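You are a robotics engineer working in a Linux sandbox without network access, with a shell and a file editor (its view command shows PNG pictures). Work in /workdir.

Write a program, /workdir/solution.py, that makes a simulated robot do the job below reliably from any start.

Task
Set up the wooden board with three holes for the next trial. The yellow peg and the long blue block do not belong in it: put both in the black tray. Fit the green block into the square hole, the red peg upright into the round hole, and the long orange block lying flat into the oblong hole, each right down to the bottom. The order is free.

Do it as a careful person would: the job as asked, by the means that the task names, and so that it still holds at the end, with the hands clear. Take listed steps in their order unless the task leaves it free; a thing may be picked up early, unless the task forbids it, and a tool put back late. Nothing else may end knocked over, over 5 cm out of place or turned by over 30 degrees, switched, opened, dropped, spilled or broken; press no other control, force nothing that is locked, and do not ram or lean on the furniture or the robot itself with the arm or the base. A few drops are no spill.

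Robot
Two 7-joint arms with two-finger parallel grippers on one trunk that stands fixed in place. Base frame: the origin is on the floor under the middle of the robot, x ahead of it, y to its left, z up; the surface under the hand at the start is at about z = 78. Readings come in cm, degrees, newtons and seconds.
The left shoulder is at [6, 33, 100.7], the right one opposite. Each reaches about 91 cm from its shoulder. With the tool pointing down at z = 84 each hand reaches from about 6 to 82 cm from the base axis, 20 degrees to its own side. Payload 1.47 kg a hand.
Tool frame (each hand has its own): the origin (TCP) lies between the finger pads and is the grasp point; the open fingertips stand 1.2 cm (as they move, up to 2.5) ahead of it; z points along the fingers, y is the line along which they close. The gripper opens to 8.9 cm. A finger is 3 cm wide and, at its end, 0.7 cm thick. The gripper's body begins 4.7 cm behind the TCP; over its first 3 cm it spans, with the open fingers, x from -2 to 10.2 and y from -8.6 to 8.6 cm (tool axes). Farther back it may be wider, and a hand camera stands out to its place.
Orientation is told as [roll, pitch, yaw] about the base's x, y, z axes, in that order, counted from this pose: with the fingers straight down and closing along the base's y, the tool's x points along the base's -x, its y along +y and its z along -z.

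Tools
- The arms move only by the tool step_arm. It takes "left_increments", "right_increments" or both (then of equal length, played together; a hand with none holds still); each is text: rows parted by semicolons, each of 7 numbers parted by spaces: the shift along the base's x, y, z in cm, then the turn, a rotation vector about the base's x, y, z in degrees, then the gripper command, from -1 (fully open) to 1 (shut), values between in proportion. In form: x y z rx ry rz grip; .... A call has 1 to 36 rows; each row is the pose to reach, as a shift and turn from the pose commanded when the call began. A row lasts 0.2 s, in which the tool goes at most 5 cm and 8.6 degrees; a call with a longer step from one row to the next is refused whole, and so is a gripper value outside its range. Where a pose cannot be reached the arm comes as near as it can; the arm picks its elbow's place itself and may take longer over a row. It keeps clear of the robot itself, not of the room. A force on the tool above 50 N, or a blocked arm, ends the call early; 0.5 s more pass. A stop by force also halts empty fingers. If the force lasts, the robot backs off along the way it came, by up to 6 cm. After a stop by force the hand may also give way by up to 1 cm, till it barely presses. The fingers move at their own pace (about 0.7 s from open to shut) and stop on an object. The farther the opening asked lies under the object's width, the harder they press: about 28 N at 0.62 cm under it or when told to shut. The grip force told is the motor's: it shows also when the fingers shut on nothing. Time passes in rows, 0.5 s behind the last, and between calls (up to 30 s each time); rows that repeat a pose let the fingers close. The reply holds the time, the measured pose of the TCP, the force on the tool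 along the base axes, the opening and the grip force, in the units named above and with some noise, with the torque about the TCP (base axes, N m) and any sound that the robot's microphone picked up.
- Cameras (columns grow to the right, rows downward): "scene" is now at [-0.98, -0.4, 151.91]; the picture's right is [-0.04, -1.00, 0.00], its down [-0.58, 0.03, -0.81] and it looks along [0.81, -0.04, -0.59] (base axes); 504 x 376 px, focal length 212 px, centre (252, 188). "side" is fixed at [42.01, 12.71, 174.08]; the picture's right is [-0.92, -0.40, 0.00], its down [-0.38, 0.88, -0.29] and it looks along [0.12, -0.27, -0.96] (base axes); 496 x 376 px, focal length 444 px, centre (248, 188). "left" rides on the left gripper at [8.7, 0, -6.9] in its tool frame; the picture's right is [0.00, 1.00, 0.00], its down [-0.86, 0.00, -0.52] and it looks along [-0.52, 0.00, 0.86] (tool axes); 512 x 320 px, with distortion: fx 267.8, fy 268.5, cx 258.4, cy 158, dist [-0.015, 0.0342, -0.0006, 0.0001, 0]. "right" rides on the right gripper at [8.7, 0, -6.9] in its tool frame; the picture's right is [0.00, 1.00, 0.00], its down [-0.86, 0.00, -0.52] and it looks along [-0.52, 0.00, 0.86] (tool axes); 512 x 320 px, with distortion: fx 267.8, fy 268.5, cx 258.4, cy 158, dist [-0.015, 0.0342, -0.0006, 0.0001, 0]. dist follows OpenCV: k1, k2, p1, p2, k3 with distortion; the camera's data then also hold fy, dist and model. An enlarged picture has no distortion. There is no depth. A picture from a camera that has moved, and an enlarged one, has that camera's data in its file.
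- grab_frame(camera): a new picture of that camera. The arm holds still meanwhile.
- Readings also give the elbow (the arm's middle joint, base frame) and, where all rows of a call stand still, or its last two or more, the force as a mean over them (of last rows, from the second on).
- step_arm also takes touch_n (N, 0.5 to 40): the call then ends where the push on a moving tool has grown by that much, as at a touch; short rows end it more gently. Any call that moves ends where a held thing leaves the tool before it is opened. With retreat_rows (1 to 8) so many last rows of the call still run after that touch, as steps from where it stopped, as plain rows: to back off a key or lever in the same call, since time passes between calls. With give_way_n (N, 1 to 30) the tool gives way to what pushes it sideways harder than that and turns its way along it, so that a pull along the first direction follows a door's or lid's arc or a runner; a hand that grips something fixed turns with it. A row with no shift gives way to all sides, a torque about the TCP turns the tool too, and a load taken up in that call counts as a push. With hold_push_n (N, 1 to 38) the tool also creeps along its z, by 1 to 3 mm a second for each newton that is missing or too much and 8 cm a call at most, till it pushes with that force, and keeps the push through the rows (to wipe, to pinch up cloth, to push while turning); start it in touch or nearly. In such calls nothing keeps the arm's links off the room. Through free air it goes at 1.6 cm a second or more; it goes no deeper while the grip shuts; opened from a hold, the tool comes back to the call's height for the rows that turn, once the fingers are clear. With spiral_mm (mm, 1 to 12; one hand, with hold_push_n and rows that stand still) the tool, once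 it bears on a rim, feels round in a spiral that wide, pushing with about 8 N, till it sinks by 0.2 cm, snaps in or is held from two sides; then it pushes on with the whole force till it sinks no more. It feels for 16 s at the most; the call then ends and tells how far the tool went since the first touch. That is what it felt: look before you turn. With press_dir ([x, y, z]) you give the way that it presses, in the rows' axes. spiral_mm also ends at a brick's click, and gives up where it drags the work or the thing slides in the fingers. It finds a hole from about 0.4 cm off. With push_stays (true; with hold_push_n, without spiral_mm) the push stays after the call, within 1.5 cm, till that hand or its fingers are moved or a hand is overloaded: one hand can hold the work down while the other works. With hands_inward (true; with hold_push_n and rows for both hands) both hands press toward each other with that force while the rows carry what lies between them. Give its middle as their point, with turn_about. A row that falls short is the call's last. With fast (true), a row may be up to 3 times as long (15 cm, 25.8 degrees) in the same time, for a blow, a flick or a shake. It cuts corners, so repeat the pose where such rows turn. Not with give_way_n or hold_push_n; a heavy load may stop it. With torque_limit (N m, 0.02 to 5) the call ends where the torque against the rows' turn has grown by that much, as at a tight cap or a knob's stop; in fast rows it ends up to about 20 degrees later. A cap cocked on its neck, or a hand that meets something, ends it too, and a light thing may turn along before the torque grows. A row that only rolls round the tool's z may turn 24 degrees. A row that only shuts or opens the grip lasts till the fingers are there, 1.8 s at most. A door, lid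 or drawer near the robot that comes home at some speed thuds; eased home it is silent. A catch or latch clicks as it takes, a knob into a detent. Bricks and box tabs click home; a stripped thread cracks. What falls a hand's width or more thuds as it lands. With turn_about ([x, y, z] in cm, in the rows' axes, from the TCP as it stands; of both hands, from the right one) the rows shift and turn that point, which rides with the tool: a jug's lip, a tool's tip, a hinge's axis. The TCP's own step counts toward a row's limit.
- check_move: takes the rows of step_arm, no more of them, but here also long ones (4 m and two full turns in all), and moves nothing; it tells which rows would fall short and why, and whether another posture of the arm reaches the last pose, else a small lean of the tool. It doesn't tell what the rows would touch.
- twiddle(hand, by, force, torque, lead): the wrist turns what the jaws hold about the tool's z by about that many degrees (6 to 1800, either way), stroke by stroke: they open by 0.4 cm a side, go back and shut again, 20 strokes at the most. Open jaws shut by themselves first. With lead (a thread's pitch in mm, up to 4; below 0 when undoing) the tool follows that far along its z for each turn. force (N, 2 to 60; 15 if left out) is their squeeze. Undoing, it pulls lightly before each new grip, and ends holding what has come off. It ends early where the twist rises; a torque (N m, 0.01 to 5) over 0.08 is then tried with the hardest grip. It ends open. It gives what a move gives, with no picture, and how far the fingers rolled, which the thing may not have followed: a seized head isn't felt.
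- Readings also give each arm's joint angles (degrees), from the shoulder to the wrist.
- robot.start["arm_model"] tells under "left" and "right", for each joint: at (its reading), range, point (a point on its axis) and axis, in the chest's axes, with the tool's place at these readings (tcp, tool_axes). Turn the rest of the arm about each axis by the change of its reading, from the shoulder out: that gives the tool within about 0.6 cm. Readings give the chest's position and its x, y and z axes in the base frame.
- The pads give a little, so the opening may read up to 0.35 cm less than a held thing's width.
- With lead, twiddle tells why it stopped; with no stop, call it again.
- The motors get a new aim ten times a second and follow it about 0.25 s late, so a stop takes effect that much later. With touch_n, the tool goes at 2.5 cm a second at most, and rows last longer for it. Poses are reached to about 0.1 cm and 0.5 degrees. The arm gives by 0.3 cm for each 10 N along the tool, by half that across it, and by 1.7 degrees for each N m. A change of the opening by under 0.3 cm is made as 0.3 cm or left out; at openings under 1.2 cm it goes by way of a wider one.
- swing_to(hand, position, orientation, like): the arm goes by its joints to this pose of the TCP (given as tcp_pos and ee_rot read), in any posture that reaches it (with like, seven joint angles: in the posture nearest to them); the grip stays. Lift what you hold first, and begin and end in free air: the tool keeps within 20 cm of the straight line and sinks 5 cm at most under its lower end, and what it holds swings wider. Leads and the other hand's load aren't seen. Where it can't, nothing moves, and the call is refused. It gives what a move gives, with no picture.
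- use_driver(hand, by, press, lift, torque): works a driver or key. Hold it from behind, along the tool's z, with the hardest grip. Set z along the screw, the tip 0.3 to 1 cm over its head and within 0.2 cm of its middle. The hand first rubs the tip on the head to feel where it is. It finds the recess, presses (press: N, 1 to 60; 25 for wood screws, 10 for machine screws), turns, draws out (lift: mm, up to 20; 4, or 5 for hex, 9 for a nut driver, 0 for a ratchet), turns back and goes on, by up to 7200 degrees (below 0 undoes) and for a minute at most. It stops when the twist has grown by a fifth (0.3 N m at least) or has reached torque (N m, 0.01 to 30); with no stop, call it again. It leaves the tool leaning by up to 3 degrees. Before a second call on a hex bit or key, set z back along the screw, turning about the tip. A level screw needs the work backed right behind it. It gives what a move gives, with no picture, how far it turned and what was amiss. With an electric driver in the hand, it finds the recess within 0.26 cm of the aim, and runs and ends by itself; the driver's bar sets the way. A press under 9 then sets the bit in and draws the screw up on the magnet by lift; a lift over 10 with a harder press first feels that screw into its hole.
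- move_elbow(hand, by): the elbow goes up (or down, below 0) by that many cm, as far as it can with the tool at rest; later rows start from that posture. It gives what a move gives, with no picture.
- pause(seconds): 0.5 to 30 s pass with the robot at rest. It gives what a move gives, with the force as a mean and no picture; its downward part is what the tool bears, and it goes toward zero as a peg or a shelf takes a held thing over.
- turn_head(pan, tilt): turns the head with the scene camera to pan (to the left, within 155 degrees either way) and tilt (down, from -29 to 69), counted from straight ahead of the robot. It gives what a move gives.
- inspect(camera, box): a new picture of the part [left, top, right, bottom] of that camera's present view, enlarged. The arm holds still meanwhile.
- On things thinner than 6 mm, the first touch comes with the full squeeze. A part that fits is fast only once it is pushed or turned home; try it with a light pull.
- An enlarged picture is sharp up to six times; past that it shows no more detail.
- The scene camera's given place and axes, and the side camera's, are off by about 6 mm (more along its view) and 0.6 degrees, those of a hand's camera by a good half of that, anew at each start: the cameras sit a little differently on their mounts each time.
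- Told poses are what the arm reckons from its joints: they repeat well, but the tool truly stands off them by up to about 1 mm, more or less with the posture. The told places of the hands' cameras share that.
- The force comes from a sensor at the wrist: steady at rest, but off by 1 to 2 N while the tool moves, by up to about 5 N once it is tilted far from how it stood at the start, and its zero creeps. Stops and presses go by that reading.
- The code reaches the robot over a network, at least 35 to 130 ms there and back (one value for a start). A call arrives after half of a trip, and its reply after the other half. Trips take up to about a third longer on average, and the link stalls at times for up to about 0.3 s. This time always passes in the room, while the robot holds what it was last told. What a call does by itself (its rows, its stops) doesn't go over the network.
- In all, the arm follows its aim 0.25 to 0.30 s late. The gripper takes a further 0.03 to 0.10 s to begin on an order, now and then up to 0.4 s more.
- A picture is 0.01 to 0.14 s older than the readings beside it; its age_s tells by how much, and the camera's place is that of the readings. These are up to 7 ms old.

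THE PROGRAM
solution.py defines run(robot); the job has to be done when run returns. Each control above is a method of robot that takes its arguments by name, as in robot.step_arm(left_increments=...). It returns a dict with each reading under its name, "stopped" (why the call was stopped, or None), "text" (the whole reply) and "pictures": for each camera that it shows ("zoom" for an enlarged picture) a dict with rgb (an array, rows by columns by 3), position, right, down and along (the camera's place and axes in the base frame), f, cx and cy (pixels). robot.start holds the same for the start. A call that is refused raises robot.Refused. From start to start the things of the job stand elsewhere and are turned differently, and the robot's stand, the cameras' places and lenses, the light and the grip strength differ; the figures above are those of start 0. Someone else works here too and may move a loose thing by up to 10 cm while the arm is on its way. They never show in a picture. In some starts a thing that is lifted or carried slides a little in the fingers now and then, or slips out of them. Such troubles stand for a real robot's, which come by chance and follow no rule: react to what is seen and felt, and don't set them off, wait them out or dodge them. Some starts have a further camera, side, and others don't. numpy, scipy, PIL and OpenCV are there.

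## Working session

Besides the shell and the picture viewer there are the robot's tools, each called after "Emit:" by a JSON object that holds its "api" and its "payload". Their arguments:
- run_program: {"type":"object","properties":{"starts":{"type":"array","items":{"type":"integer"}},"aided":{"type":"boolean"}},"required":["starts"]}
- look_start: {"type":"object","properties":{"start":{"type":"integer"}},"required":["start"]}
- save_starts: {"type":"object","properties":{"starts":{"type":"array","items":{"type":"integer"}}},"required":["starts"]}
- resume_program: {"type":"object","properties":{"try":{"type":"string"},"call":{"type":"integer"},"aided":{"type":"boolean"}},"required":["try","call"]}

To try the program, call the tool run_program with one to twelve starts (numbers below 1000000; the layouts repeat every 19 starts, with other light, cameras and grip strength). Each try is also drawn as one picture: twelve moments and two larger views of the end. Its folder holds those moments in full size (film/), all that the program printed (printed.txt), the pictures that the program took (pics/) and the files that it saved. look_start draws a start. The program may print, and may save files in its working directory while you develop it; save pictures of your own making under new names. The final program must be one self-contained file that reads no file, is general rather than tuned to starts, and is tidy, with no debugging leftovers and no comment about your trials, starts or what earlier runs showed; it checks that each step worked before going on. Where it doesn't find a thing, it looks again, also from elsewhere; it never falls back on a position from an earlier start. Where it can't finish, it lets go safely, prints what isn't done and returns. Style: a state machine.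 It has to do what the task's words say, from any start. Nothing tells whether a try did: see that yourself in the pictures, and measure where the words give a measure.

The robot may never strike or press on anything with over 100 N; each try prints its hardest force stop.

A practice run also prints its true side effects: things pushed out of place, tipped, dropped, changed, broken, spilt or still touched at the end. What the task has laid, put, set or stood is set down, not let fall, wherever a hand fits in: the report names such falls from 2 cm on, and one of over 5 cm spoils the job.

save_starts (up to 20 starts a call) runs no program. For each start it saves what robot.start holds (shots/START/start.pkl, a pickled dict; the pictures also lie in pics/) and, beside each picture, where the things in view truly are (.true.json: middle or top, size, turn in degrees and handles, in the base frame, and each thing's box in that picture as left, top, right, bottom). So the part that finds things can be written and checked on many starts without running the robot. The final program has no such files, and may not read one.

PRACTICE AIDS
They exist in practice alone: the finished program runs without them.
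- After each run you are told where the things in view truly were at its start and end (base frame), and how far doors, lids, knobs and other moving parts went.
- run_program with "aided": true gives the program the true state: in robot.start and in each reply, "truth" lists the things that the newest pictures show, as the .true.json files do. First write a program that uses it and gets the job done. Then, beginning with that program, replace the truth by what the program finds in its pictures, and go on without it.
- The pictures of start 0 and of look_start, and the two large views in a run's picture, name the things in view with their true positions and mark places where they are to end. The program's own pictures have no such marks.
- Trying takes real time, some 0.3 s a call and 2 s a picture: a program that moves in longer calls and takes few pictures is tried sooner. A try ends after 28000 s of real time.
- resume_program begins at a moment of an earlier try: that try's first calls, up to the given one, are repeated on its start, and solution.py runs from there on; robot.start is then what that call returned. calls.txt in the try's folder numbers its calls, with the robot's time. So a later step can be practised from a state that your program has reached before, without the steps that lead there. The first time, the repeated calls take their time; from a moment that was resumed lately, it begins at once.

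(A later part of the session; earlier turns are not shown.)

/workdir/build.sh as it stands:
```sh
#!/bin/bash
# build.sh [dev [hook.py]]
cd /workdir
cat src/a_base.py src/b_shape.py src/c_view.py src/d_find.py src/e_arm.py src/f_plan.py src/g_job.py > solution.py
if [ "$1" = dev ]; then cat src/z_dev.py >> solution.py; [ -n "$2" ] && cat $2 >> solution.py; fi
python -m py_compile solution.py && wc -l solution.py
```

```bash
cd /workdir && cat src/e_arm.py src/f_plan.py
```

```text
# ---------------------------------------------------------------------- arms

SIDES = {"left": 1.0, "right": -1.0}
TOOL_AT_ZERO = np.diag([-1.0, 1.0, -1.0])
WIDE_OPEN, AJAR = 8.9, 4.4
FULL_STRETCH = 63.8
MOST_TWIST = 140.0
TRAVEL_Z = TABLE_Z + 14.0


class Fault(Exception):
    """A move was stopped, or fell short."""


class Slip(Exception):
    """The held piece has left the fingers."""


def pointing(twist, lean=np.zeros(3)):
    """The tool's axes with the fingers down and the camera toward `twist`, then leaned."""
    return turn(lean) @ yawed(np.add(twist, 180.0)) @ TOOL_AT_ZERO


def leaning(toward, angle):
    """The rotation vector that swings the fingertips toward a heading."""
    return np.cross(heading(toward), UP) * angle


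def attitude(tool):
    """The twist and the lean of a tool pose (or of many), as `pointing` takes them."""
    forward = tool[..., :3, 2]
    lean = unit(np.cross(-UP, forward)) * angle_between(-UP, forward)[..., None]
    return bearing(np.einsum("...ji,...j->...i", turn(lean), tool[..., :3, 0])), lean


def zoom_box(picture, middle, zoom):
    """The part of a camera's view, about a pixel, that fills the picture at this zoom."""
    size = np.array(np.shape(picture["rgb"])[1::-1])
    half = size / 2 / max(zoom, 1.0)
    middle = np.clip(middle, half, size - half)
    return [int(round(edge)) for edge in (*(middle - half), *(middle + half))]


class Arm:
    """One arm with its gripper and its hand camera."""

    def __init__(self, robot, hand):
        self.robot, self.hand, self.side = robot, hand, SIDES[hand]
        self.shoulder = np.array([6.0, 33.0 * self.side, 100.7])
        self.asked_opening, self.loaded, self.parked = WIDE_OPEN, False, False
        self.mount, self.calibrated = np.zeros(6), False
        self.read(robot.start)

    def read(self, reply):
        angles = reply[self.hand + "_ee_rot"]
        rotation = Rotation.from_euler("xyz", angles, degrees=True).as_matrix() @ TOOL_AT_ZERO
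        self.tool, self.opening = pose(reply[self.hand + "_tcp_pos"], rotation), reply[self.hand + "_grip_width"]

    # What the arm can reach.

    def azimuth(self, point):
        return bearing(point - self.shoulder)

    def distance(self, point):
        return norm((point - self.shoulder)[:2])

    def stretch(self, tool):
        """How far the wrist joint is from the shoulder at this tool pose (or at each of many)."""
        forward = tool[..., :3, 2]
        reach = place_of(tool) - 24.7 * forward - self.shoulder
        return norm(reach - 7.6 * unit(reach - forward * (reach * forward).sum(-1, keepdims=True)))

    def wrist_twist(self, tool):
        return wrap(attitude(tool)[0] - self.azimuth(place_of(tool)))

    def strain(self, tools):
        """A cost for tool poses near the limits of the arm, and infinite beyond them."""
        stretch, twist = self.stretch(tools), abs(self.wrist_twist(tools))
        cost = 2.0 * ramp(stretch, FULL_STRETCH - 2.5, FULL_STRETCH) ** 2 + (twist / 120.0) ** 2
        return np.where((stretch > FULL_STRETCH) | (twist > MOST_TWIST), np.inf, cost)

    def can_follow(self, path):
        reply = self.robot.check_move(**self.rows(path))
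        return "every row is in reach" in reply["text"].lower()

    # Moves.

    def rows(self, path):
        grip = 1 - 2 * self.asked_opening / WIDE_OPEN
        rows = np.hstack([place_of(path) - place_of(self.tool), turn_vector(axes_of(path) @ axes_of(self.tool).T)])
        return {self.hand + "_increments": ";".join(" ".join(f"{v:.3f}" for v in (*row, grip)) for row in rows)}

    def path(self, goal, step=4.0):
        """Poses on the straight way to a goal, along which the wrist turns within its range."""
        ends = np.array([self.tool, goal])
        twists, leans = self.azimuth(place_of(ends)) + self.wrist_twist(ends), attitude(ends)[1]
        length, swing = norm(place_of(goal) - place_of(self.tool)), abs(twists[1] - twists[0]) + norm(leans[1] - leans[0])
        count = 1 + int(1.25 * max(length / step, swing / 7.5))
        share = np.arange(1, count + 1) / count
        share = (share + share ** 2 * (3 - 2 * share)) / 2
        blend = np.stack([1 - share, share], 1)
        return pose(blend @ place_of(ends), pointing(blend @ twists, blend @ leans))

    def follow(self, path, **guards):
        """Moves through these poses, and tells whether one of the guards ended the move."""
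        self.parked = False
        for start in range(0, len(path), 36):
            reply = self.robot.step_arm(**self.rows(path[start:start + 36]), **guards)
            self.read(reply)
            if self.loaded and (not self.grips() or "left the tool" in (reply["stopped"] or "")):
                raise Slip
            if reply["stopped"] and not guards:
                raise Fault(reply["stopped"])
            if reply["stopped"]:
                return True
        return False

    def is_at(self, goal, slack=0.4):
        turned = norm(turn_vector(axes_of(goal) @ axes_of(self.tool).T))
        return norm(place_of(goal) - place_of(self.tool)) < slack and turned < 6 * slack

    def move(self, goal, step=4.0):
        self.follow(self.path(goal, step))

    def feel_toward(self, goal):
        """Moves gently, and tells whether something was touched on the way."""
        return self.follow(self.path(goal, 0.3), touch_n=4.0)

    def rise(self):
        """Goes up to where the empty hand is clear of everything on the table."""
        if place_of(self.tool)[2] < TRAVEL_Z - 1:
            self.move(shifted(self.tool, (TRAVEL_Z - place_of(self.tool)[2]) * UP))

    def swing(self, goal):
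        """Goes by the joints, into the posture with the elbow up."""
        like = [-self.side * self.azimuth(place_of(goal)), 15, 0, 110, 0, 80, self.side * self.wrist_twist(goal)]
        angles = Rotation.from_matrix(axes_of(goal) @ TOOL_AT_ZERO).as_euler("xyz", degrees=True)
        self.read(self.robot.swing_to(hand=self.hand, position=place_of(goal).tolist(),
                                      orientation=angles.tolist(), like=[float(angle) for angle in like]))
        self.parked = False

    def travel(self, goal):
        """Goes to a pose high over the table: straight if that works, else by the joints."""
        if self.loaded or (norm(place_of(goal) - place_of(self.tool)) < 40 and self.can_follow(self.path(goal)[-36:])):
            return self.move(goal)
        try:
            self.swing(goal)
        except self.robot.Refused:
            self.move(goal)

    def park(self):
        """Goes out to the side, where it hides nothing and leaves room for the other arm."""
        if not self.parked:
            self.rise()
            spot = np.array([38.0, 60.0 * self.side, 108.0])
            goal = pose(spot, pointing(self.azimuth(spot)))
            try:
                self.swing(goal)
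            except self.robot.Refused:
                self.move(goal)
            self.parked = True

    def set_opening(self, opening):
        if opening != self.asked_opening:
            self.asked_opening, self.loaded = opening, False
            self.follow(self.tool[None])

    def grips(self):
        return abs(self.opening - PIECE_WIDTH) < 0.45

    # Pictures.

    def view(self, zoom=1.0, middle=(256, 160)):
        box = zoom_box(self.robot.start["pictures"][self.hand], middle, zoom)
        picture = self.robot.inspect(camera=self.hand, box=box)["pictures"]["zoom"]
        return View(picture, self.tool, self.opening, self.mount)

    def look_at(self, target, twist=0.0, pitch=0.0, distance=17.0, zoom=1.0):
        """A view of a point from above, with the wrist twisted so far; the tool leans if the point is far."""
        outward = self.azimuth(target)
        aim = np.array([1.5 if self.loaded else -2.5, 0.0, distance])
        for lean in range(0, 60, 4):
            rotation = turn(leaning(outward, lean)) @ pointing(outward + twist, leaning(outward + twist, pitch))
            goal = pose(target - rotation @ aim, rotation)
            goal[2, 3] = max(goal[2, 3], TRAVEL_Z + (4.0 if self.loaded else -1.0))
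            if self.stretch(goal) < FULL_STRETCH - 2:
                break
        self.travel(goal)
        return self.view(zoom, (256, 130))

    def look_around(self, target, zoom=1.0):
        """Two views of a point, from both sides."""
        first = 50.0 if self.wrist_twist(self.tool) > 0 else -50.0
        return [self.look_at(target, twist, zoom=zoom) for twist in (first, -first)]


# ------------------------------------------------------------------ planning

PITCHES = (-42.0, -15.0, 0.0, 8.0, 16.0, 24.0, 32.0, 40.0, 48.0)
REACHES = (1.1, 0.7, 0.3, -0.1, -0.4)
CARRY_HEIGHT = 4.6
FACES_DOWN = turn([[0, 0, 0], [180, 0, 0], [90, 0, 0], [-90, 0, 0], [0, 90, 0], [0, -90, 0]])

# `tool` is the pose to close at, `grip` the piece's pose in that tool, `target` where it can be taken.
Grasp = collections.namedtuple("Grasp", "cost tool grip target")


def filled(box, spacing=1.5):
    return grid(*(np.linspace(low, high, 1 + int(np.ceil(abs(high - low) / spacing))) for low, high in box))


def gripper_points(opening):
    """Points all over the fingers, the body and the camera, in the tool frame."""
    body = (((-2.0, 10.2), (-2.5, 2.5), (-7.7, -4.7)), ((-3.8, 3.8), (-6.5, 6.5), (-10.7, -7.7)))
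    return np.vstack([filled(box) for box in finger_boxes(opening)[:2] + finger_boxes(opening)[3:5]]
                     + [filled(box, 3.0) for box in finger_boxes(opening)[2::3] + list(body)])


def piece_points(shape):
    return np.vstack([shape.corners(), shape.skin[:, :3]])


def tightness(room, wanted):
    """A cost for less room than is wanted, and infinite for none."""
    return np.where(room < 0.03, np.inf, 3.0 * ramp(-room, -wanted, 0.0) ** 2)


def pitch_of(tools):
    """By how much the tool is swung about its closing line, camera upward."""
    return np.degrees(np.arctan2(tools[..., 2, 0], -tools[..., 2, 2]))


def free_spots(scene, name, near):
    """A few bare places in reach of both hands, to set a piece down for a new grip."""
    spots = grid(np.arange(36.0, 61.0, 4.0), steps(24.0, 4.0), [scene.table_z])
    disc = np.vstack([np.insert(circle(size), 2, 1.5, axis=1) for size in (3.0, 8.0, 13.0)])
    cost = (10.0 * clutter(spots[:, None] + disc, scene.overview).mean(1) + norm(spots - near) / 25.0
            + tightness(scene.room(spots[:, None] + disc, [name], doubt=1.5), 1.4))
    return spots[np.argsort(cost)[:6]]


def resting_poses(scene, name, target, near):
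    """The poses that a piece may be given on the board, in the tray or on the table, with their costs."""
    shape = SHAPES[name]
    rotations = (yawed(np.arange(0.0, 360.0, 15.0))[:, None] @ FACES_DOWN).reshape(-1, 3, 3)
    if target != "table":
        rotations = axes_of(scene.known[target]) @ rotations
    if target == "board":
        frames = pose(place_of(scene.seat(name)), rotations[scene.is_set_like_seat(name, rotations, 0.1)])
        return frames, np.zeros(len(frames))
    heights = shape.half_extents(rotations)[:, 2]
    if target == "tray":
        spots = carried(scene.known["tray"], grid([-3.6, 3.6], steps(1.0, 1.0), [TRAY_FLOOR - TRAY_SIZE[2] / 2]))
        costs = np.zeros(len(rotations))
    else:
        spots = free_spots(scene, name, near)
        wanted = shape.half_extents(axes_of(scene.seat(name)))[2] if name in HOLES else heights
        costs = 6.0 * (abs(heights - wanted) > 0.5)
    return pose(spots[:, None] + np.outer(heights, UP), rotations).reshape(-1, 4, 4), np.tile(costs, len(spots))


def best_placing(arm, scene, name, grip, target, resting, start, give=1.1):
    """The cost and the tool's pose to set a held piece down.

    The fingers may meet the board when the piece is still `give` short of the bottom of its hole."""
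    frames, costs = resting
    tools = frames @ inverse(grip)
    pitch, (lowest, highest) = pitch_of(tools), ((-25.0, 48.0) if target == "board" else (-52.0, 56.0))
    use = (abs(tools[:, 2, 1]) < 0.3) & (pitch > lowest) & (pitch < highest)
    frames, tools, costs = frames[use], tools[use], costs[use] + abs(pitch[use]) / 60.0
    if not use.any():
        return np.inf, None
    costs += (np.maximum(arm.strain(tools), arm.strain(shifted(tools, CARRY_HEIGHT * UP)))
              + norm(place_of(tools) - place_of(start)) / 30.0
              + abs(wrap(attitude(tools)[0] - attitude(start)[0])) / 150.0)
    points = carried(shifted(tools, (give if target == "board" else 0.4) * UP), gripper_points(AJAR))
    costs += tightness(scene.room(points, [name]), 0.6)
    if target == "table":
        costs += low_clutter(scene, points, scene.overview)
    piece = carried(shifted(frames, 1.5 * UP), piece_points(SHAPES[name]))
    costs += tightness(scene.room(piece, [name] + ["board"] * (target == "board")), 2.5 if target == "tray" else 1.0)
    return costs.min(), tools[costs.argmin()]


def low_clutter(scene, points, views, own=None):
    """A cost for gripper points that come down among things of which only pictures tell."""
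    weights = np.interp(points[..., 2] - scene.table_z, [3.2, 4.0, 7.0, 8.0], [1.0, 0.1, 0.1, 0.0])
    return np.minimum((clutter(points, views, own) * weights).sum(-1) / 5.0, 5.0)


def squared_poses(shape, piece):
    """The piece's pose told in all the ways that have a nearly level closing line as their y."""
    if not shape.is_round:
        spins = yawed(np.arange(0.0, 360.0, 90.0))
        if shape.size[2] == PIECE_WIDTH:
            spins = np.vstack([spins, turn([[90.0, 0.0, 0.0], [-90.0, 0.0, 0.0]])])
    elif abs(piece[2, 2]) > 0.95:
        spins = yawed(np.arange(0.0, 360.0, 15.0))
    else:
        spins = yawed(bearing(piece[2, :3]) + np.array([0.0, 180.0]))
    frames = piece @ pose(np.zeros(3), spins)
    return frames[abs(frames[:, 2, 1]) < 0.75]


def grasp_options(arm, scene, name, views):
    """Yields, for each kind of grip, its costs, tool poses and grips along all closing lines."""
    shape, frames = SHAPES[name], squared_poses(SHAPES[name], scene.known[name])
    axis, closing = scene.known[name][:3, 2], frames[:, :3, 1]
    upright = shape.size[2] > PIECE_WIDTH and abs(axis[2]) > 0.7
    offsets = [1.4 * np.sign(axis[2])] if upright else [0.0] if shape.size[2] == PIECE_WIDTH else [-1.4, 0.0, 1.4]
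    level = unit(np.cross(UP, closing))
    own = carried(scene.known[name], shape.corners())
    for pitch, reach, offset in itertools.product(PITCHES, REACHES, offsets):
        rotations = turn(closing * pitch) @ np.stack([level, closing, np.cross(level, closing)], -1)
        pinch = place_of(frames) + offset * axis
        tools = pose(pinch + (reach - fingertip(PIECE_WIDTH)) * rotations[..., 2], rotations)
        overlap = reach * np.cos(np.radians(pitch)) + 1.5 * abs(np.sin(np.radians(pitch)))
        if shape.is_round and not upright and overlap < 0.6:
            continue
        points = carried(tools, gripper_points(AJAR))
        costs = (np.maximum(arm.strain(tools), arm.strain(shifted(tools, 8.0 * UP)))
                 + tightness(scene.room(points, [name]), 0.6)
                 + low_clutter(scene, points + (0.3 - reach) * rotations[:, None, :, 2], views, own)
                 + abs(pitch) / 30.0 + 0.6 * (REACHES[0] - reach) + 4.0 * max(0.3 - overlap, 0.0)
                 + 0.7 * abs(offset) * (not upright) + 3.0 * abs(closing[:, 2]))
        yield costs, tools, np.array([inverse(tool) @ frame for tool, frame in zip(tools, frames)])


def plan_grasp(arm, scene, name, views, failed):
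    """The best grasp from which the piece can go to its place, or else to a spot for a new grip; or None."""
    options = []
    for costs, tools, grips in grasp_options(arm, scene, name, views):
        for tool in failed:
            costs += 4.0 * (norm(place_of(tools) - place_of(tool)) < 3.0) * (abs(tools[:, :3, 1] @ tool[:3, 1]) > 0.9)
        options += [(costs[k], tools[k], grips[k]) for k in np.argsort(costs)[:3] if np.isfinite(costs[k])]
    best = Grasp(np.inf, None, None, None)
    for target, detour in ((HOLDER[name], 0.0), ("table", 8.0)):
        resting = resting_poses(scene, name, target, place_of(scene.known[name]))
        for cost, tool, grip in sorted(options, key=lambda option: option[0]):
            if cost + detour > best.cost:
                break
            cost += detour + best_placing(arm, scene, name, grip, target, resting, tool)[0]
            if cost < best.cost:
                best = Grasp(cost, tool, grip, target)
    return best if np.isfinite(best.cost) else None


def carrying_path(arm, scene, name, grip, goal):
    """A low way, over whatever stands on it, from the tool's pose to above a goal."""
    points = np.vstack([gripper_points(PIECE_WIDTH), carried(grip, piece_points(SHAPES[name]))])
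    path = np.array([arm.tool, *arm.path(goal, 2.5)])
    path[:, 2, 3] += scene.table_z + CARRY_HEIGHT - carried(path, points)[..., 2].min(1)
    for _ in range(12):
        path[:, 2, 3] += 0.5 * (scene.room(carried(path, points), [name], doubt=1.0) < 0.8)
    apart = np.maximum(abs(np.subtract.outer(*[np.arange(len(path))] * 2)) - 1, 0)
    path[:, 2, 3] = (path[:, 2, 3] - 1.5 * apart).max(1)
    return np.vstack([arm.path(path[0], 2.0), path[1:]])
```

```bash
cd /workdir && cat src/g_job.py src/z_dev.py; cat lg.py ed.py
```

```text
# ------------------------------------------------------------------- the job

MOST_STEPS = 400
MOST_SURVEYS = 3
MOST_GRASPS = 8
MOST_FAULTS = 10
HEAD_AIMS = (((-27, 51), (0, 51), (27, 51)), ((-42, 47), (-14, 44), (14, 44), (42, 47), (-16, 62), (16, 62)))
# Twist, pitch and distance of the views from which a hand camera is calibrated.
CALIBRATION_VIEWS = ((-90.0, 0.0, 17.0), (-30.0, 0.0, 11.0), (20.0, 25.0, 22.0), (90.0, 0.0, 17.0))
LABELS = {"yellow": "yellow peg into the tray", "blue": "blue block into the tray",
          "orange": "orange block into the oblong hole", "green": "green block into the square hole",
          "red": "red peg into the round hole"}


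class Job:
    """The state machine. Each state is a method that returns the next state, or None at the end."""

    def __init__(self, robot):
        self.robot, self.scene = robot, Scene()
        self.arms = [Arm(robot, hand) for hand in SIDES]
        self.done, self.given_up, self.checked = set(), set(), set()
        self.surveys, self.grasps, self.faults = collections.Counter(), collections.Counter(), 0
        self.failed_grasps, self.failed_hands = [], collections.defaultdict(list)
        # The arm at work, the thing it is after, and how that thing is held and where it goes.
        self.arm = self.name = self.views = self.grip = self.target = self.goal = None
        self.rounds = self.misses = 0

    def run(self):
        state = self.choose
        for _ in range(MOST_STEPS):
            try:
                state = state()
            except Slip:
                state = self.lost
            except (Fault, self.robot.Refused, np.linalg.LinAlgError):
                self.faults += 1
                state = self.recover if self.faults <= MOST_FAULTS else None
            if state is None:
                break
        self.finish()

    # Finding out how things stand.

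    def choose(self):
        """Picks what to look at or to move next, and the arm for it."""
        scene = self.scene
        self.given_up |= {name for name in PIECES if HOLDER[name] in self.given_up or self.grasps[name] >= MOST_GRASPS}
        waiting = [name for name in PIECES if name not in self.done | self.given_up]
        due = [holder for holder in HOLDERS if holder not in self.checked | self.given_up
               and (holder in scene.unsure or holder not in scene.known or not waiting)]
        if "board" in self.given_up or not due + waiting:
            return None
        self.name = (due + waiting)[0]
        if not scene.leads[self.name]:
            return self.survey
        self.arm = min(self.arms, key=self.effort)
        for arm in self.arms:
            if arm is not self.arm:
                arm.park()
        if not self.arm.calibrated:
            self.name = "board"
            return self.calibrate if scene.leads["board"] else self.survey
        return self.check if self.name in HOLDERS else self.locate

    def effort(self, arm):
        """How far an arm would have to reach for the present thing, less a bonus for being at work."""
        spots = [self.scene.leads[self.name][0]]
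        if self.name in HOLDERS:
            return arm.distance(spots[0]) - 20.0 * (arm is self.arm)
        spots.append(place_of(self.scene.seat(self.name) if self.name in HOLES else self.scene.known["tray"]))
        reach = max(arm.distance(spot) + 8.0 * (spot is spots[0]) for spot in spots)
        return reach - 4.0 * (arm is self.arm) + 25.0 * self.failed_hands[self.name].count(arm)

    def survey(self):
        """Looks over the whole table with the head, for leads to all that is missing."""
        scene = self.scene
        self.surveys[self.name] += 1
        if self.surveys[self.name] > MOST_SURVEYS:
            self.given_up.add(self.name)
            return self.choose
        for arm in self.arms:
            arm.park()
        scene.overview = [self.head_view(*aim) for aim in HEAD_AIMS[self.surveys[self.name] > 1]]
        for name in [name for name in (*HOLDERS, *PIECES) if not scene.leads[name]]:
            found = best_first([hit for view in scene.overview for hit in scene.search(SHAPES[name], [view], count=2)])
            found = [frame for quality, frame in found if quality > max(0.15, 0.5 * found[0][0])]
            if found:
                scene.note(name, found[0], sure=False)
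            for spot in map(place_of, found):
                if len(scene.leads[name]) < 4 and min(norm(spot - np.array(scene.leads[name]))) > 6.0:
                    scene.leads[name].append(spot)
        if self.surveys[self.name] == MOST_SURVEYS:
            scene.leads[self.name] += list(grid([38.0, 58.0, 78.0], steps(50.0, 20.0), [scene.table_z + 1.5]))
        return self.choose

    def head_view(self, pan, tilt):
        self.robot.turn_head(pan=pan, tilt=tilt)
        wide = self.robot.start["pictures"]["scene"]
        box = zoom_box(wide, (wide["cx"], wide["cy"]), 560.0 / wide["f"])
        return View(self.robot.inspect(camera="scene", box=box)["pictures"]["zoom"])

    def follow_lead(self, views):
        """Looks for the present thing near its first lead; tells whether it was found in the middle of the views."""
        scene = self.scene
        spot = scene.leads[self.name].pop(0)
        frame = scene.find(self.name, views, around(spot, 12.0))
        if frame is None:
            scene.unsure.add(self.name)
            return False
        central = norm((place_of(frame) - spot)[:2]) < 5.0
        others = scene.leads[self.name]
        scene.note(self.name, frame, sure=central)
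        if not central:
            scene.leads[self.name] += others
        return central

    def calibrate(self):
        """Finds how the hand camera really sits, from views all round the board."""
        arm, scene = self.arm, self.scene
        if not self.follow_lead([arm.look_at(scene.leads["board"][0], CALIBRATION_VIEWS[0][0], distance=20.0)]):
            return self.choose
        board = scene.known["board"]
        views = [arm.look_at(place_of(board), *view, zoom=1.15) for view in CALIBRATION_VIEWS]
        boards = [track(SHAPES["board"], board, [view], 1.6, 3.0)[1] for view in views]
        mount, board, misfit = calibrate(views, boards, scene.table_z)
        if misfit > 0.06 or min(agreement(SHAPES["board"], board, [view]) for view in views) < 0.35:
            raise Fault("the views of the board disagree")
        arm.mount, arm.calibrated = mount, True
        scene.table_z = board[2, 3] - BOARD_SIZE[2] / 2
        scene.note("board", board)
        return self.choose

    def check(self):
        """Looks closely at the board or the tray, and at which pieces are in place there."""
        scene, holder = self.scene, self.name
        views = self.arm.look_around(scene.leads[holder][0], zoom=1.15)
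        if not self.follow_lead(views):
            return self.choose
        self.checked.add(holder)
        for name in [name for name in PIECES if HOLDER[name] == holder]:
            middle, reach = (scene.seat(name), 2.0) if name in HOLES else (scene.known["tray"], 8.0)
            frame = scene.find(name, views, around(place_of(middle), reach))
            if frame is not None and scene.is_over(holder, frame):
                scene.note(name, frame)
            self.done.discard(name)
            if frame is not None and scene.is_in_place(name, frame):
                self.done.add(name)
        return self.choose

    def locate(self):
        """Finds the present piece exactly."""
        scene = self.scene
        self.arm.set_opening(WIDE_OPEN)
        self.views = self.arm.look_around(scene.leads[self.name][0], zoom=1.3)
        if not self.follow_lead(self.views):
            return self.choose
        if scene.is_in_place(self.name, scene.known[self.name]):
            self.done.add(self.name)
            return self.choose
        return self.grasp

    # Moving a piece.

    def grasp(self):
        """Plans a grip, makes sure from right above that the piece is still there, and takes it."""
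        arm, scene, name = self.arm, self.scene, self.name
        self.grasps[name] += 1
        plan = plan_grasp(arm, scene, name, self.views, self.failed_grasps)
        if plan is None:
            self.failed_hands[name].append(arm)
            return self.choose
        above = shifted(plan.tool, 8.0 * UP)
        arm.travel(above)
        if not arm.is_at(above) or not arm.can_follow(arm.path(plan.tool)):
            return self.give_way(plan.tool)
        piece = plan.tool @ plan.grip
        quality, piece = track(scene.in_sight(SHAPES[name], piece), piece, [arm.view()], 1.2, 6.0)
        tool = shifted(plan.tool, place_of(piece) - place_of(plan.tool @ plan.grip))
        if quality < LEAST_SCORE or norm(place_of(tool) - place_of(plan.tool)) > 0.6:
            return self.give_way()
        arm.set_opening(AJAR)
        arm.move(shifted(tool, 4.5 * UP))
        if arm.feel_toward(tool) and not arm.is_at(tool):
            return self.give_way(tool)
        arm.set_opening(0.0)
        if not arm.grips():
            return self.give_way(tool)
        arm.loaded, self.grip, self.target, self.misses = True, plan.grip, plan.target, 0
        return self.carry

    def give_way(self, failed=None):
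        """Leaves a grasp that cannot be made as planned."""
        if failed is not None:
            self.failed_grasps.append(failed)
        self.withdraw()
        return self.choose

    def withdraw(self):
        """Takes the hand off whatever it is at, straight up."""
        arm = self.arm
        if arm.asked_opening < AJAR:
            arm.set_opening(AJAR)
        arm.rise()
        arm.set_opening(WIDE_OPEN)

    def plan_placing(self):
        """Sets the goal of the tool; where the piece cannot go to its place as it is held, on a bare spot."""
        arm, scene = self.arm, self.scene
        for target in (self.target, "table"):
            resting = resting_poses(scene, self.name, target, place_of(arm.tool))
            for give in (1.1, 1.3):
                cost, goal = best_placing(arm, scene, self.name, self.grip, target, resting, arm.tool, give)
                if np.isfinite(cost):
                    self.target, self.goal = target, goal
                    return
        raise Fault("no place for the piece")

    def hover(self):
        self.arm.follow(carrying_path(self.arm, self.scene, self.name, self.grip, self.goal))

    def carry(self):
        """Takes the piece, low, to above where it goes."""
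        self.plan_placing()
        self.hover()
        self.rounds = 0
        return self.align

    def align(self):
        """Measures the piece in the fingers and the place beneath it, and corrects the aim."""
        arm, scene = self.arm, self.scene
        view = arm.view()
        quality, grip = find_held(SHAPES[self.name], view, self.grip)
        if quality > LEAST_SCORE:
            self.grip = grip
        if self.target in HOLDERS:
            shape = SHAPES[self.target]
            frame = refine(shape, scene.known[self.target], [view], (0.15, 0.15, 0.0, 0.0, 0.0, 0.7))
            if agreement_both_ways(shape, frame, [view]) > 0.3:
                scene.note(self.target, frame)
            elif self.rounds == 0:
                return self.refind
        self.plan_placing()
        self.rounds += 1
        above = shifted(self.goal, (place_of(arm.tool) - place_of(self.goal))[2] * UP)
        if arm.is_at(above, 0.5) or self.rounds > 3:
            arm.move(above)
            return self.lower
        self.hover()
        return self.align

    def refind(self):
        """Looks from higher up for a board or tray that is not seen where it was."""
        arm, scene, holder = self.arm, self.scene, self.target
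        spot = place_of(scene.known[holder])
        arm.move(shifted(arm.tool, 5.0 * UP))
        for _ in range(3):
            frame = scene.find(holder, arm.look_around(spot), around(spot, 13.0))
            if frame is None:
                break
            scene.note(holder, frame)
            if norm(place_of(frame) - spot) < 4.0:
                self.plan_placing()
                self.hover()
                self.rounds = 1
                return self.align
            spot = place_of(frame)
        scene.unsure.add(holder)
        self.checked.discard(holder)
        self.target = "table"
        return self.carry

    def shortfall(self):
        """How far above its resting height the held piece is."""
        return (place_of(self.arm.tool) - place_of(self.goal))[2]

    def lower(self):
        """Lowers the piece by touch, and tells from the depth whether it went in."""
        arm = self.arm
        allowed = 0.7
        if self.target == "board":
            overhang = self.scene.table_z + BOARD_SIZE[2] - carried(self.goal, gripper_points(PIECE_WIDTH))[:, 2].min()
            allowed = np.clip(overhang + 0.5, 0.5, HOLE_DEPTH - 0.45)
        touched = arm.feel_toward(shifted(self.goal, -0.7 * UP))
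        if self.target == "board" and self.misses > 0 and allowed < self.shortfall() < HOLE_DEPTH + 0.5:
            arm.follow(np.array([arm.tool] * 2), hold_push_n=8.0, spiral_mm=5.0, press_dir=[0.0, 0.0, -1.0])
        if self.shortfall() < allowed or (touched and self.misses > 4):
            return self.release
        self.misses += 1
        if self.misses > 2:
            self.target = "table"
        return self.carry

    def release(self):
        """Lets go and draws back; the piece and its holder are then due for a look."""
        self.scene.note(self.name, self.goal @ self.grip)
        if self.target in HOLDERS:
            self.scene.unsure.add(self.target)
        self.checked.clear()
        self.withdraw()
        return self.choose

    # Troubles, and the end.

    def lost(self):
        """The piece has slipped out: it is looked for beneath the hand."""
        scene = self.scene
        below = np.append(place_of(self.arm.tool @ self.grip)[:2], scene.table_z + 1.5)
        scene.note(self.name, pose(below), sure=False)
        scene.unsure.update(holder for holder in HOLDERS if norm(place_of(scene.known[holder]) - below) < 16.0)
        self.checked.clear()
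        self.withdraw()
        return self.choose

    def recover(self):
        """After a move that failed: a held piece is taken to a bare spot, an empty hand drawn back."""
        if self.arm is not None and self.arm.loaded:
            self.target = "table"
            return self.carry
        if self.arm is not None:
            self.withdraw()
        self.scene.unsure.update(HOLDERS)
        self.checked.clear()
        return self.choose

    def finish(self):
        """Sets down what is still held, parks the arms and tells what is not done."""
        for self.arm in self.arms:
            for step in (self.set_down, self.withdraw, self.arm.park):
                try:
                    step()
                except (Fault, Slip, self.robot.Refused):
                    print(f"The {self.arm.hand} arm could not be cleared as planned.")
        missing = [LABELS[name] for name in PIECES if name not in self.done]
        print("Not done: " + "; ".join(missing) + "." if missing else "All five pieces are in place.")

    def set_down(self):
        if self.arm.loaded:
            height = place_of(self.arm.tool @ self.grip)[2] - self.scene.table_z
            self.arm.feel_toward(shifted(self.arm.tool, -height * UP))


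def run(robot):
    Job(robot).run()


# ---- development tracing (not part of the final program) ----
import pickle as _pk, time as _time, traceback as _tb, builtins as _bi
np.set_printoptions(precision=2, suppress=True, linewidth=220)
_logf = open('log.txt', 'w')
def _log(*a):
    _logf.write(' '.join(f'{x:.2f}' if isinstance(x, (float, np.floating)) else str(x) for x in a) + '\n'); _logf.flush()
class Recorder:
    def __init__(s, robot):
        s.r = robot; s.start = robot.start; s.Refused = robot.Refused; s.log = []; s.tag = ''; s.last = robot.start
        s.truth = robot.start.get('truth'); s.n = 0; s.job = None; s.seen = {}
    def __getattr__(s, name):
        f = getattr(s.r, name)
        def g(**k):
            s.n += 1
            try: r = f(**k)
            except s.Refused as e:
                _log('    REFUSED', name, str(e)[:200]); raise
            if r.get('truth'): s.truth = r['truth']
            if 'left_tcp_pos' in r: s.last = r
            if r.get('stopped'):
                h = s.job.arm.hand if s.job.arm else 'left'
                _log('    stop#%d' % s.n, str(r['stopped'])[:50], r.get(h + '_tcp_pos'), r.get(h + '_wrist_force'))
            if 'spiral_mm' in k: _log('    spiral', r['text'][:400].replace('\n', ' '))
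            if name == 'check_move' and 'every row is in reach' not in r['text'].lower(): _log('    check_move', r['text'][:200].replace('\n', ' '))
            if name in ('inspect', 'grab_frame'):
                j = s.job
                s.log.append(dict(tag=s.tag, n=s.n, args=k, reply={a: b for a, b in r.items() if a != 'text'}, state={a: b for a, b in s.last.items() if a not in ('text', 'pictures', 'arm_model')},
                                  known=dict(j.scene.known), table_z=j.scene.table_z, mount=j.arm.mount if j.arm else None, grip=j.grip))
            return r
        return g
_R = None
_NM = {'blue': 'long blue block', 'green': 'green block', 'orange': 'long orange block', 'board': 'fitting board', 'tray': 'sorting tray', 'red': 'round peg', 'yellow': 'round peg'}
def _vs(name, frame):
    out = f'{place_of(frame)} yaw {bearing(frame[:3,0]):.1f} zz {frame[2,2]:.2f}'
    T = [t for t in (_R.truth or []) if t['name'] == _NM[name] and 'centre' in t]
    if T:
        t = min(T, key=lambda t: norm(np.array(t['centre']) - place_of(frame)))
        out += f" | err {place_of(frame) - t['centre']} dyaw {(bearing(frame[:3,0]) - t['yaw'] + 45) % 90 - 45:.1f} tilt {t.get('tilt')}"
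    return out
def _wrap_state(name):
    f = getattr(Job, name)
    def g(self):
        _R.tag = f'{name} {self.name}'; t = _time.process_time()
        if name != 'choose': _log(f"[{_R.last['clock']:.0f}s #{_R.n} p{len(_R.log)}]", name, self.name, self.arm.hand if self.arm else '', self.target if name in ('carry', 'lower') else '')
        try: r = f(self)
        except Exception as e:
            _log('    EXC', type(e).__name__, str(e)[:100]); raise
        if name == 'lower': _log('    shortfall', self.shortfall(), 'xy', (place_of(self.arm.tool) - place_of(self.goal))[:2])
        if name in ('check', 'locate'): _log('    done', sorted(self.done))
        if name == 'survey':
            for n, l in self.scene.leads.items(): _log('    lead', n, _vs(n, self.scene.known[n]) if n in self.scene.known else None, [x.round() for x in l[1:4]])
        if name == 'calibrate' and self.arm.calibrated: _log('    board', _vs('board', self.scene.known['board']))
        if _time.process_time() - t > 6: _log('    cpu', _time.process_time() - t)
        return r
    g.__name__ = name
    setattr(Job, name, g)
for _n in 'choose survey calibrate check locate grasp carry align refind lower release lost recover'.split(): _wrap_state(_n)
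def _trace(owner, name, show):
    f = owner[name] if isinstance(owner, dict) else getattr(owner, name)
    def g(*a, **k):
        r = f(*a, **k); m = show(r, *a, **k)
        if m: _log('   ', name, *m)
        return r
    if isinstance(owner, dict): owner[name] = g
    else: setattr(owner, name, g)
_G = globals()
_trace(Scene, 'find', lambda r, s, name, views, area: (name, None) if r is None else (name, score(s.in_sight(SHAPES[name], r), r[None], views, 0.1 if name in PIECES else .25)[0], _vs(name, r)))
_trace(Scene, 'search_tilted', lambda r, *a: ([round(float(x[0]), 2) for x in r],) if r else None)
_trace(_G, 'calibrate', lambda r, views, *a: (r[0], 'misfit %.3f' % r[2], np.array([agreement(SHAPES['board'], r[1], [v]) for v in views])))
_trace(_G, 'track', lambda r, shape, frame, *a: (r[0], 'shift', place_of(r[1]) - place_of(frame), _vs(shape.colour, r[1])) if shape.colour in PIECES else None)
_trace(_G, 'find_held', lambda r, shape, view, exp: (r[0], 'slid', place_of(r[1]) - place_of(exp), turn_vector(axes_of(r[1]) @ axes_of(exp).T), _vs(shape.colour, view.tool @ r[1])))
_trace(_G, 'agreement_both_ways', lambda r, shape, frame, views: (r, 'shift', place_of(frame) - place_of(_R.job.scene.known[_R.job.target]), _vs(_R.job.target, frame)))
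_trace(_G, 'plan_grasp', lambda r, arm, *a: (None,) if r is None else (r.cost, r.target, 'pitch %.0f twist %.0f stretch %.1f' % (pitch_of(r.tool), arm.wrist_twist(r.tool), arm.stretch(r.tool)), 'grip', place_of(r.grip)))
_trace(Job, 'hover', lambda r, j: (j.target, 'at', place_of(j.arm.tool), 'goal', place_of(j.goal), 'pitch %.0f twist %.0f stretch %.1f' % (pitch_of(j.goal), j.arm.wrist_twist(j.goal), j.arm.stretch(j.goal)), 'w', j.arm.opening))
_trace(Job, 'give_way', lambda r, j, failed=None: ('failed' if failed is not None else 'moved',))
def run(robot):
    global _R
    _R = Recorder(robot); _R.job = Job(_R)
    try:
        if '_hook' in _G: _hook(_R.job, _R)
        _R.job.run()
    except Exception:
        _log(_tb.format_exc()); _bi.print(_tb.format_exc()[-600:])
    finally:
        _log('END', _R.last['clock'], 'cpu', _time.process_time()); _pk.dump(_R.log, open('rec.pkl', 'wb'))
# compact summary of logs
import sys,glob,re
for run in sorted(sum((glob.glob('/workdir/runs/'+g) for g in sys.argv[1:]),[])):
    out=[]; 
    for l in open(run+'/log.txt'):
        w=l.split()
        if l.startswith('['):
            st=w[3]
            if st in('survey','lost','recover','refind'): out.append(f'**{st.upper()}@{w[1]}')
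            elif st=='locate': out.append('|'+w[4][0].upper()+w[5][0])
            cur=st
        elif w[0]=='find':
            if w[2]=='None':
                if cur!='check' or w[1] in('board','tray'): out.append(f'**{w[1]}=None')
            elif cur!='check' and w[1] in('yellow','blue','orange','green','red') or float(w[2])<.6: out.append(f'{w[1][0]}{w[2][1:]}')
        elif w[0]=='plan_grasp': out.append('**noplan' if w[1]=='None' else f'p{w[4]}/{float(l.split("[")[1].split("]")[0].split()[2]):.1f}'+('*TABLE' if w[2]=='table' else ''))
        elif w[0]=='track' and float(w[1])<.6: out.append('t'+w[1][1:])
        elif w[0]=='find_held':
            a,b=[[float(x) for x in m.split()] for m in re.findall(r'\[([^\]]*)\]',l)[:2]]
            if float(w[1])<.6: out.append('h'+w[1][1:])
            if max(map(abs,a))>.35 or abs(b[1])>3: out.append(f'slid({a[0]:.1f},{a[2]:.1f},{b[1]:.0f})')
        elif w[0]=='agreement_both_ways' and float(w[1])<.55: out.append('a'+w[1][1:])
        elif w[0]=='shortfall': out.append('s'+w[1])
        elif w[0]=='calibrate':
            a=[float(x) for x in re.findall(r'\[([^\]]*)\]',l)[1].split()]; m=float(l.split('misfit')[1].split()[0])
            if min(a)<.6 or m>.04: out.append(f'cal({m},{min(a)})')
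        elif w[0] in('EXC','REFUSED','check_move','give_way','spiral','Traceback'): out.append('**'+' '.join(w[:2])[:30])
        elif w[0]=='END': out.append(f'END {float(w[1]):.0f}')
    print(run.split('/')[-1],' '.join(out[1:]))
def sub(path,a,b):
    path='/workdir/src/'+path; s=open(path).read(); assert s.count(a)==1,(path,a,s.count(a)); open(path,'w').write(s.replace(a,b))
def between(path,a,b,new):
    path='/workdir/src/'+path; s=open(path).read(); i=s.index(a); j=s.index(b,i+1) if b else len(s); open(path,'w').write(s[:i]+new+s[j:])
```

```bash
cd /workdir && ./build.sh dev && ls runs | tail -30
```

```text
1578 solution.py
002_start0
003_start0
004_start1
004_start10
004_start18
004_start3
004_start7
004_start8
005_start0
005_start10
005_start18
005_start7
006_start1
006_start12
006_start13
006_start14
006_start2
006_start3
006_start4
006_start8
```

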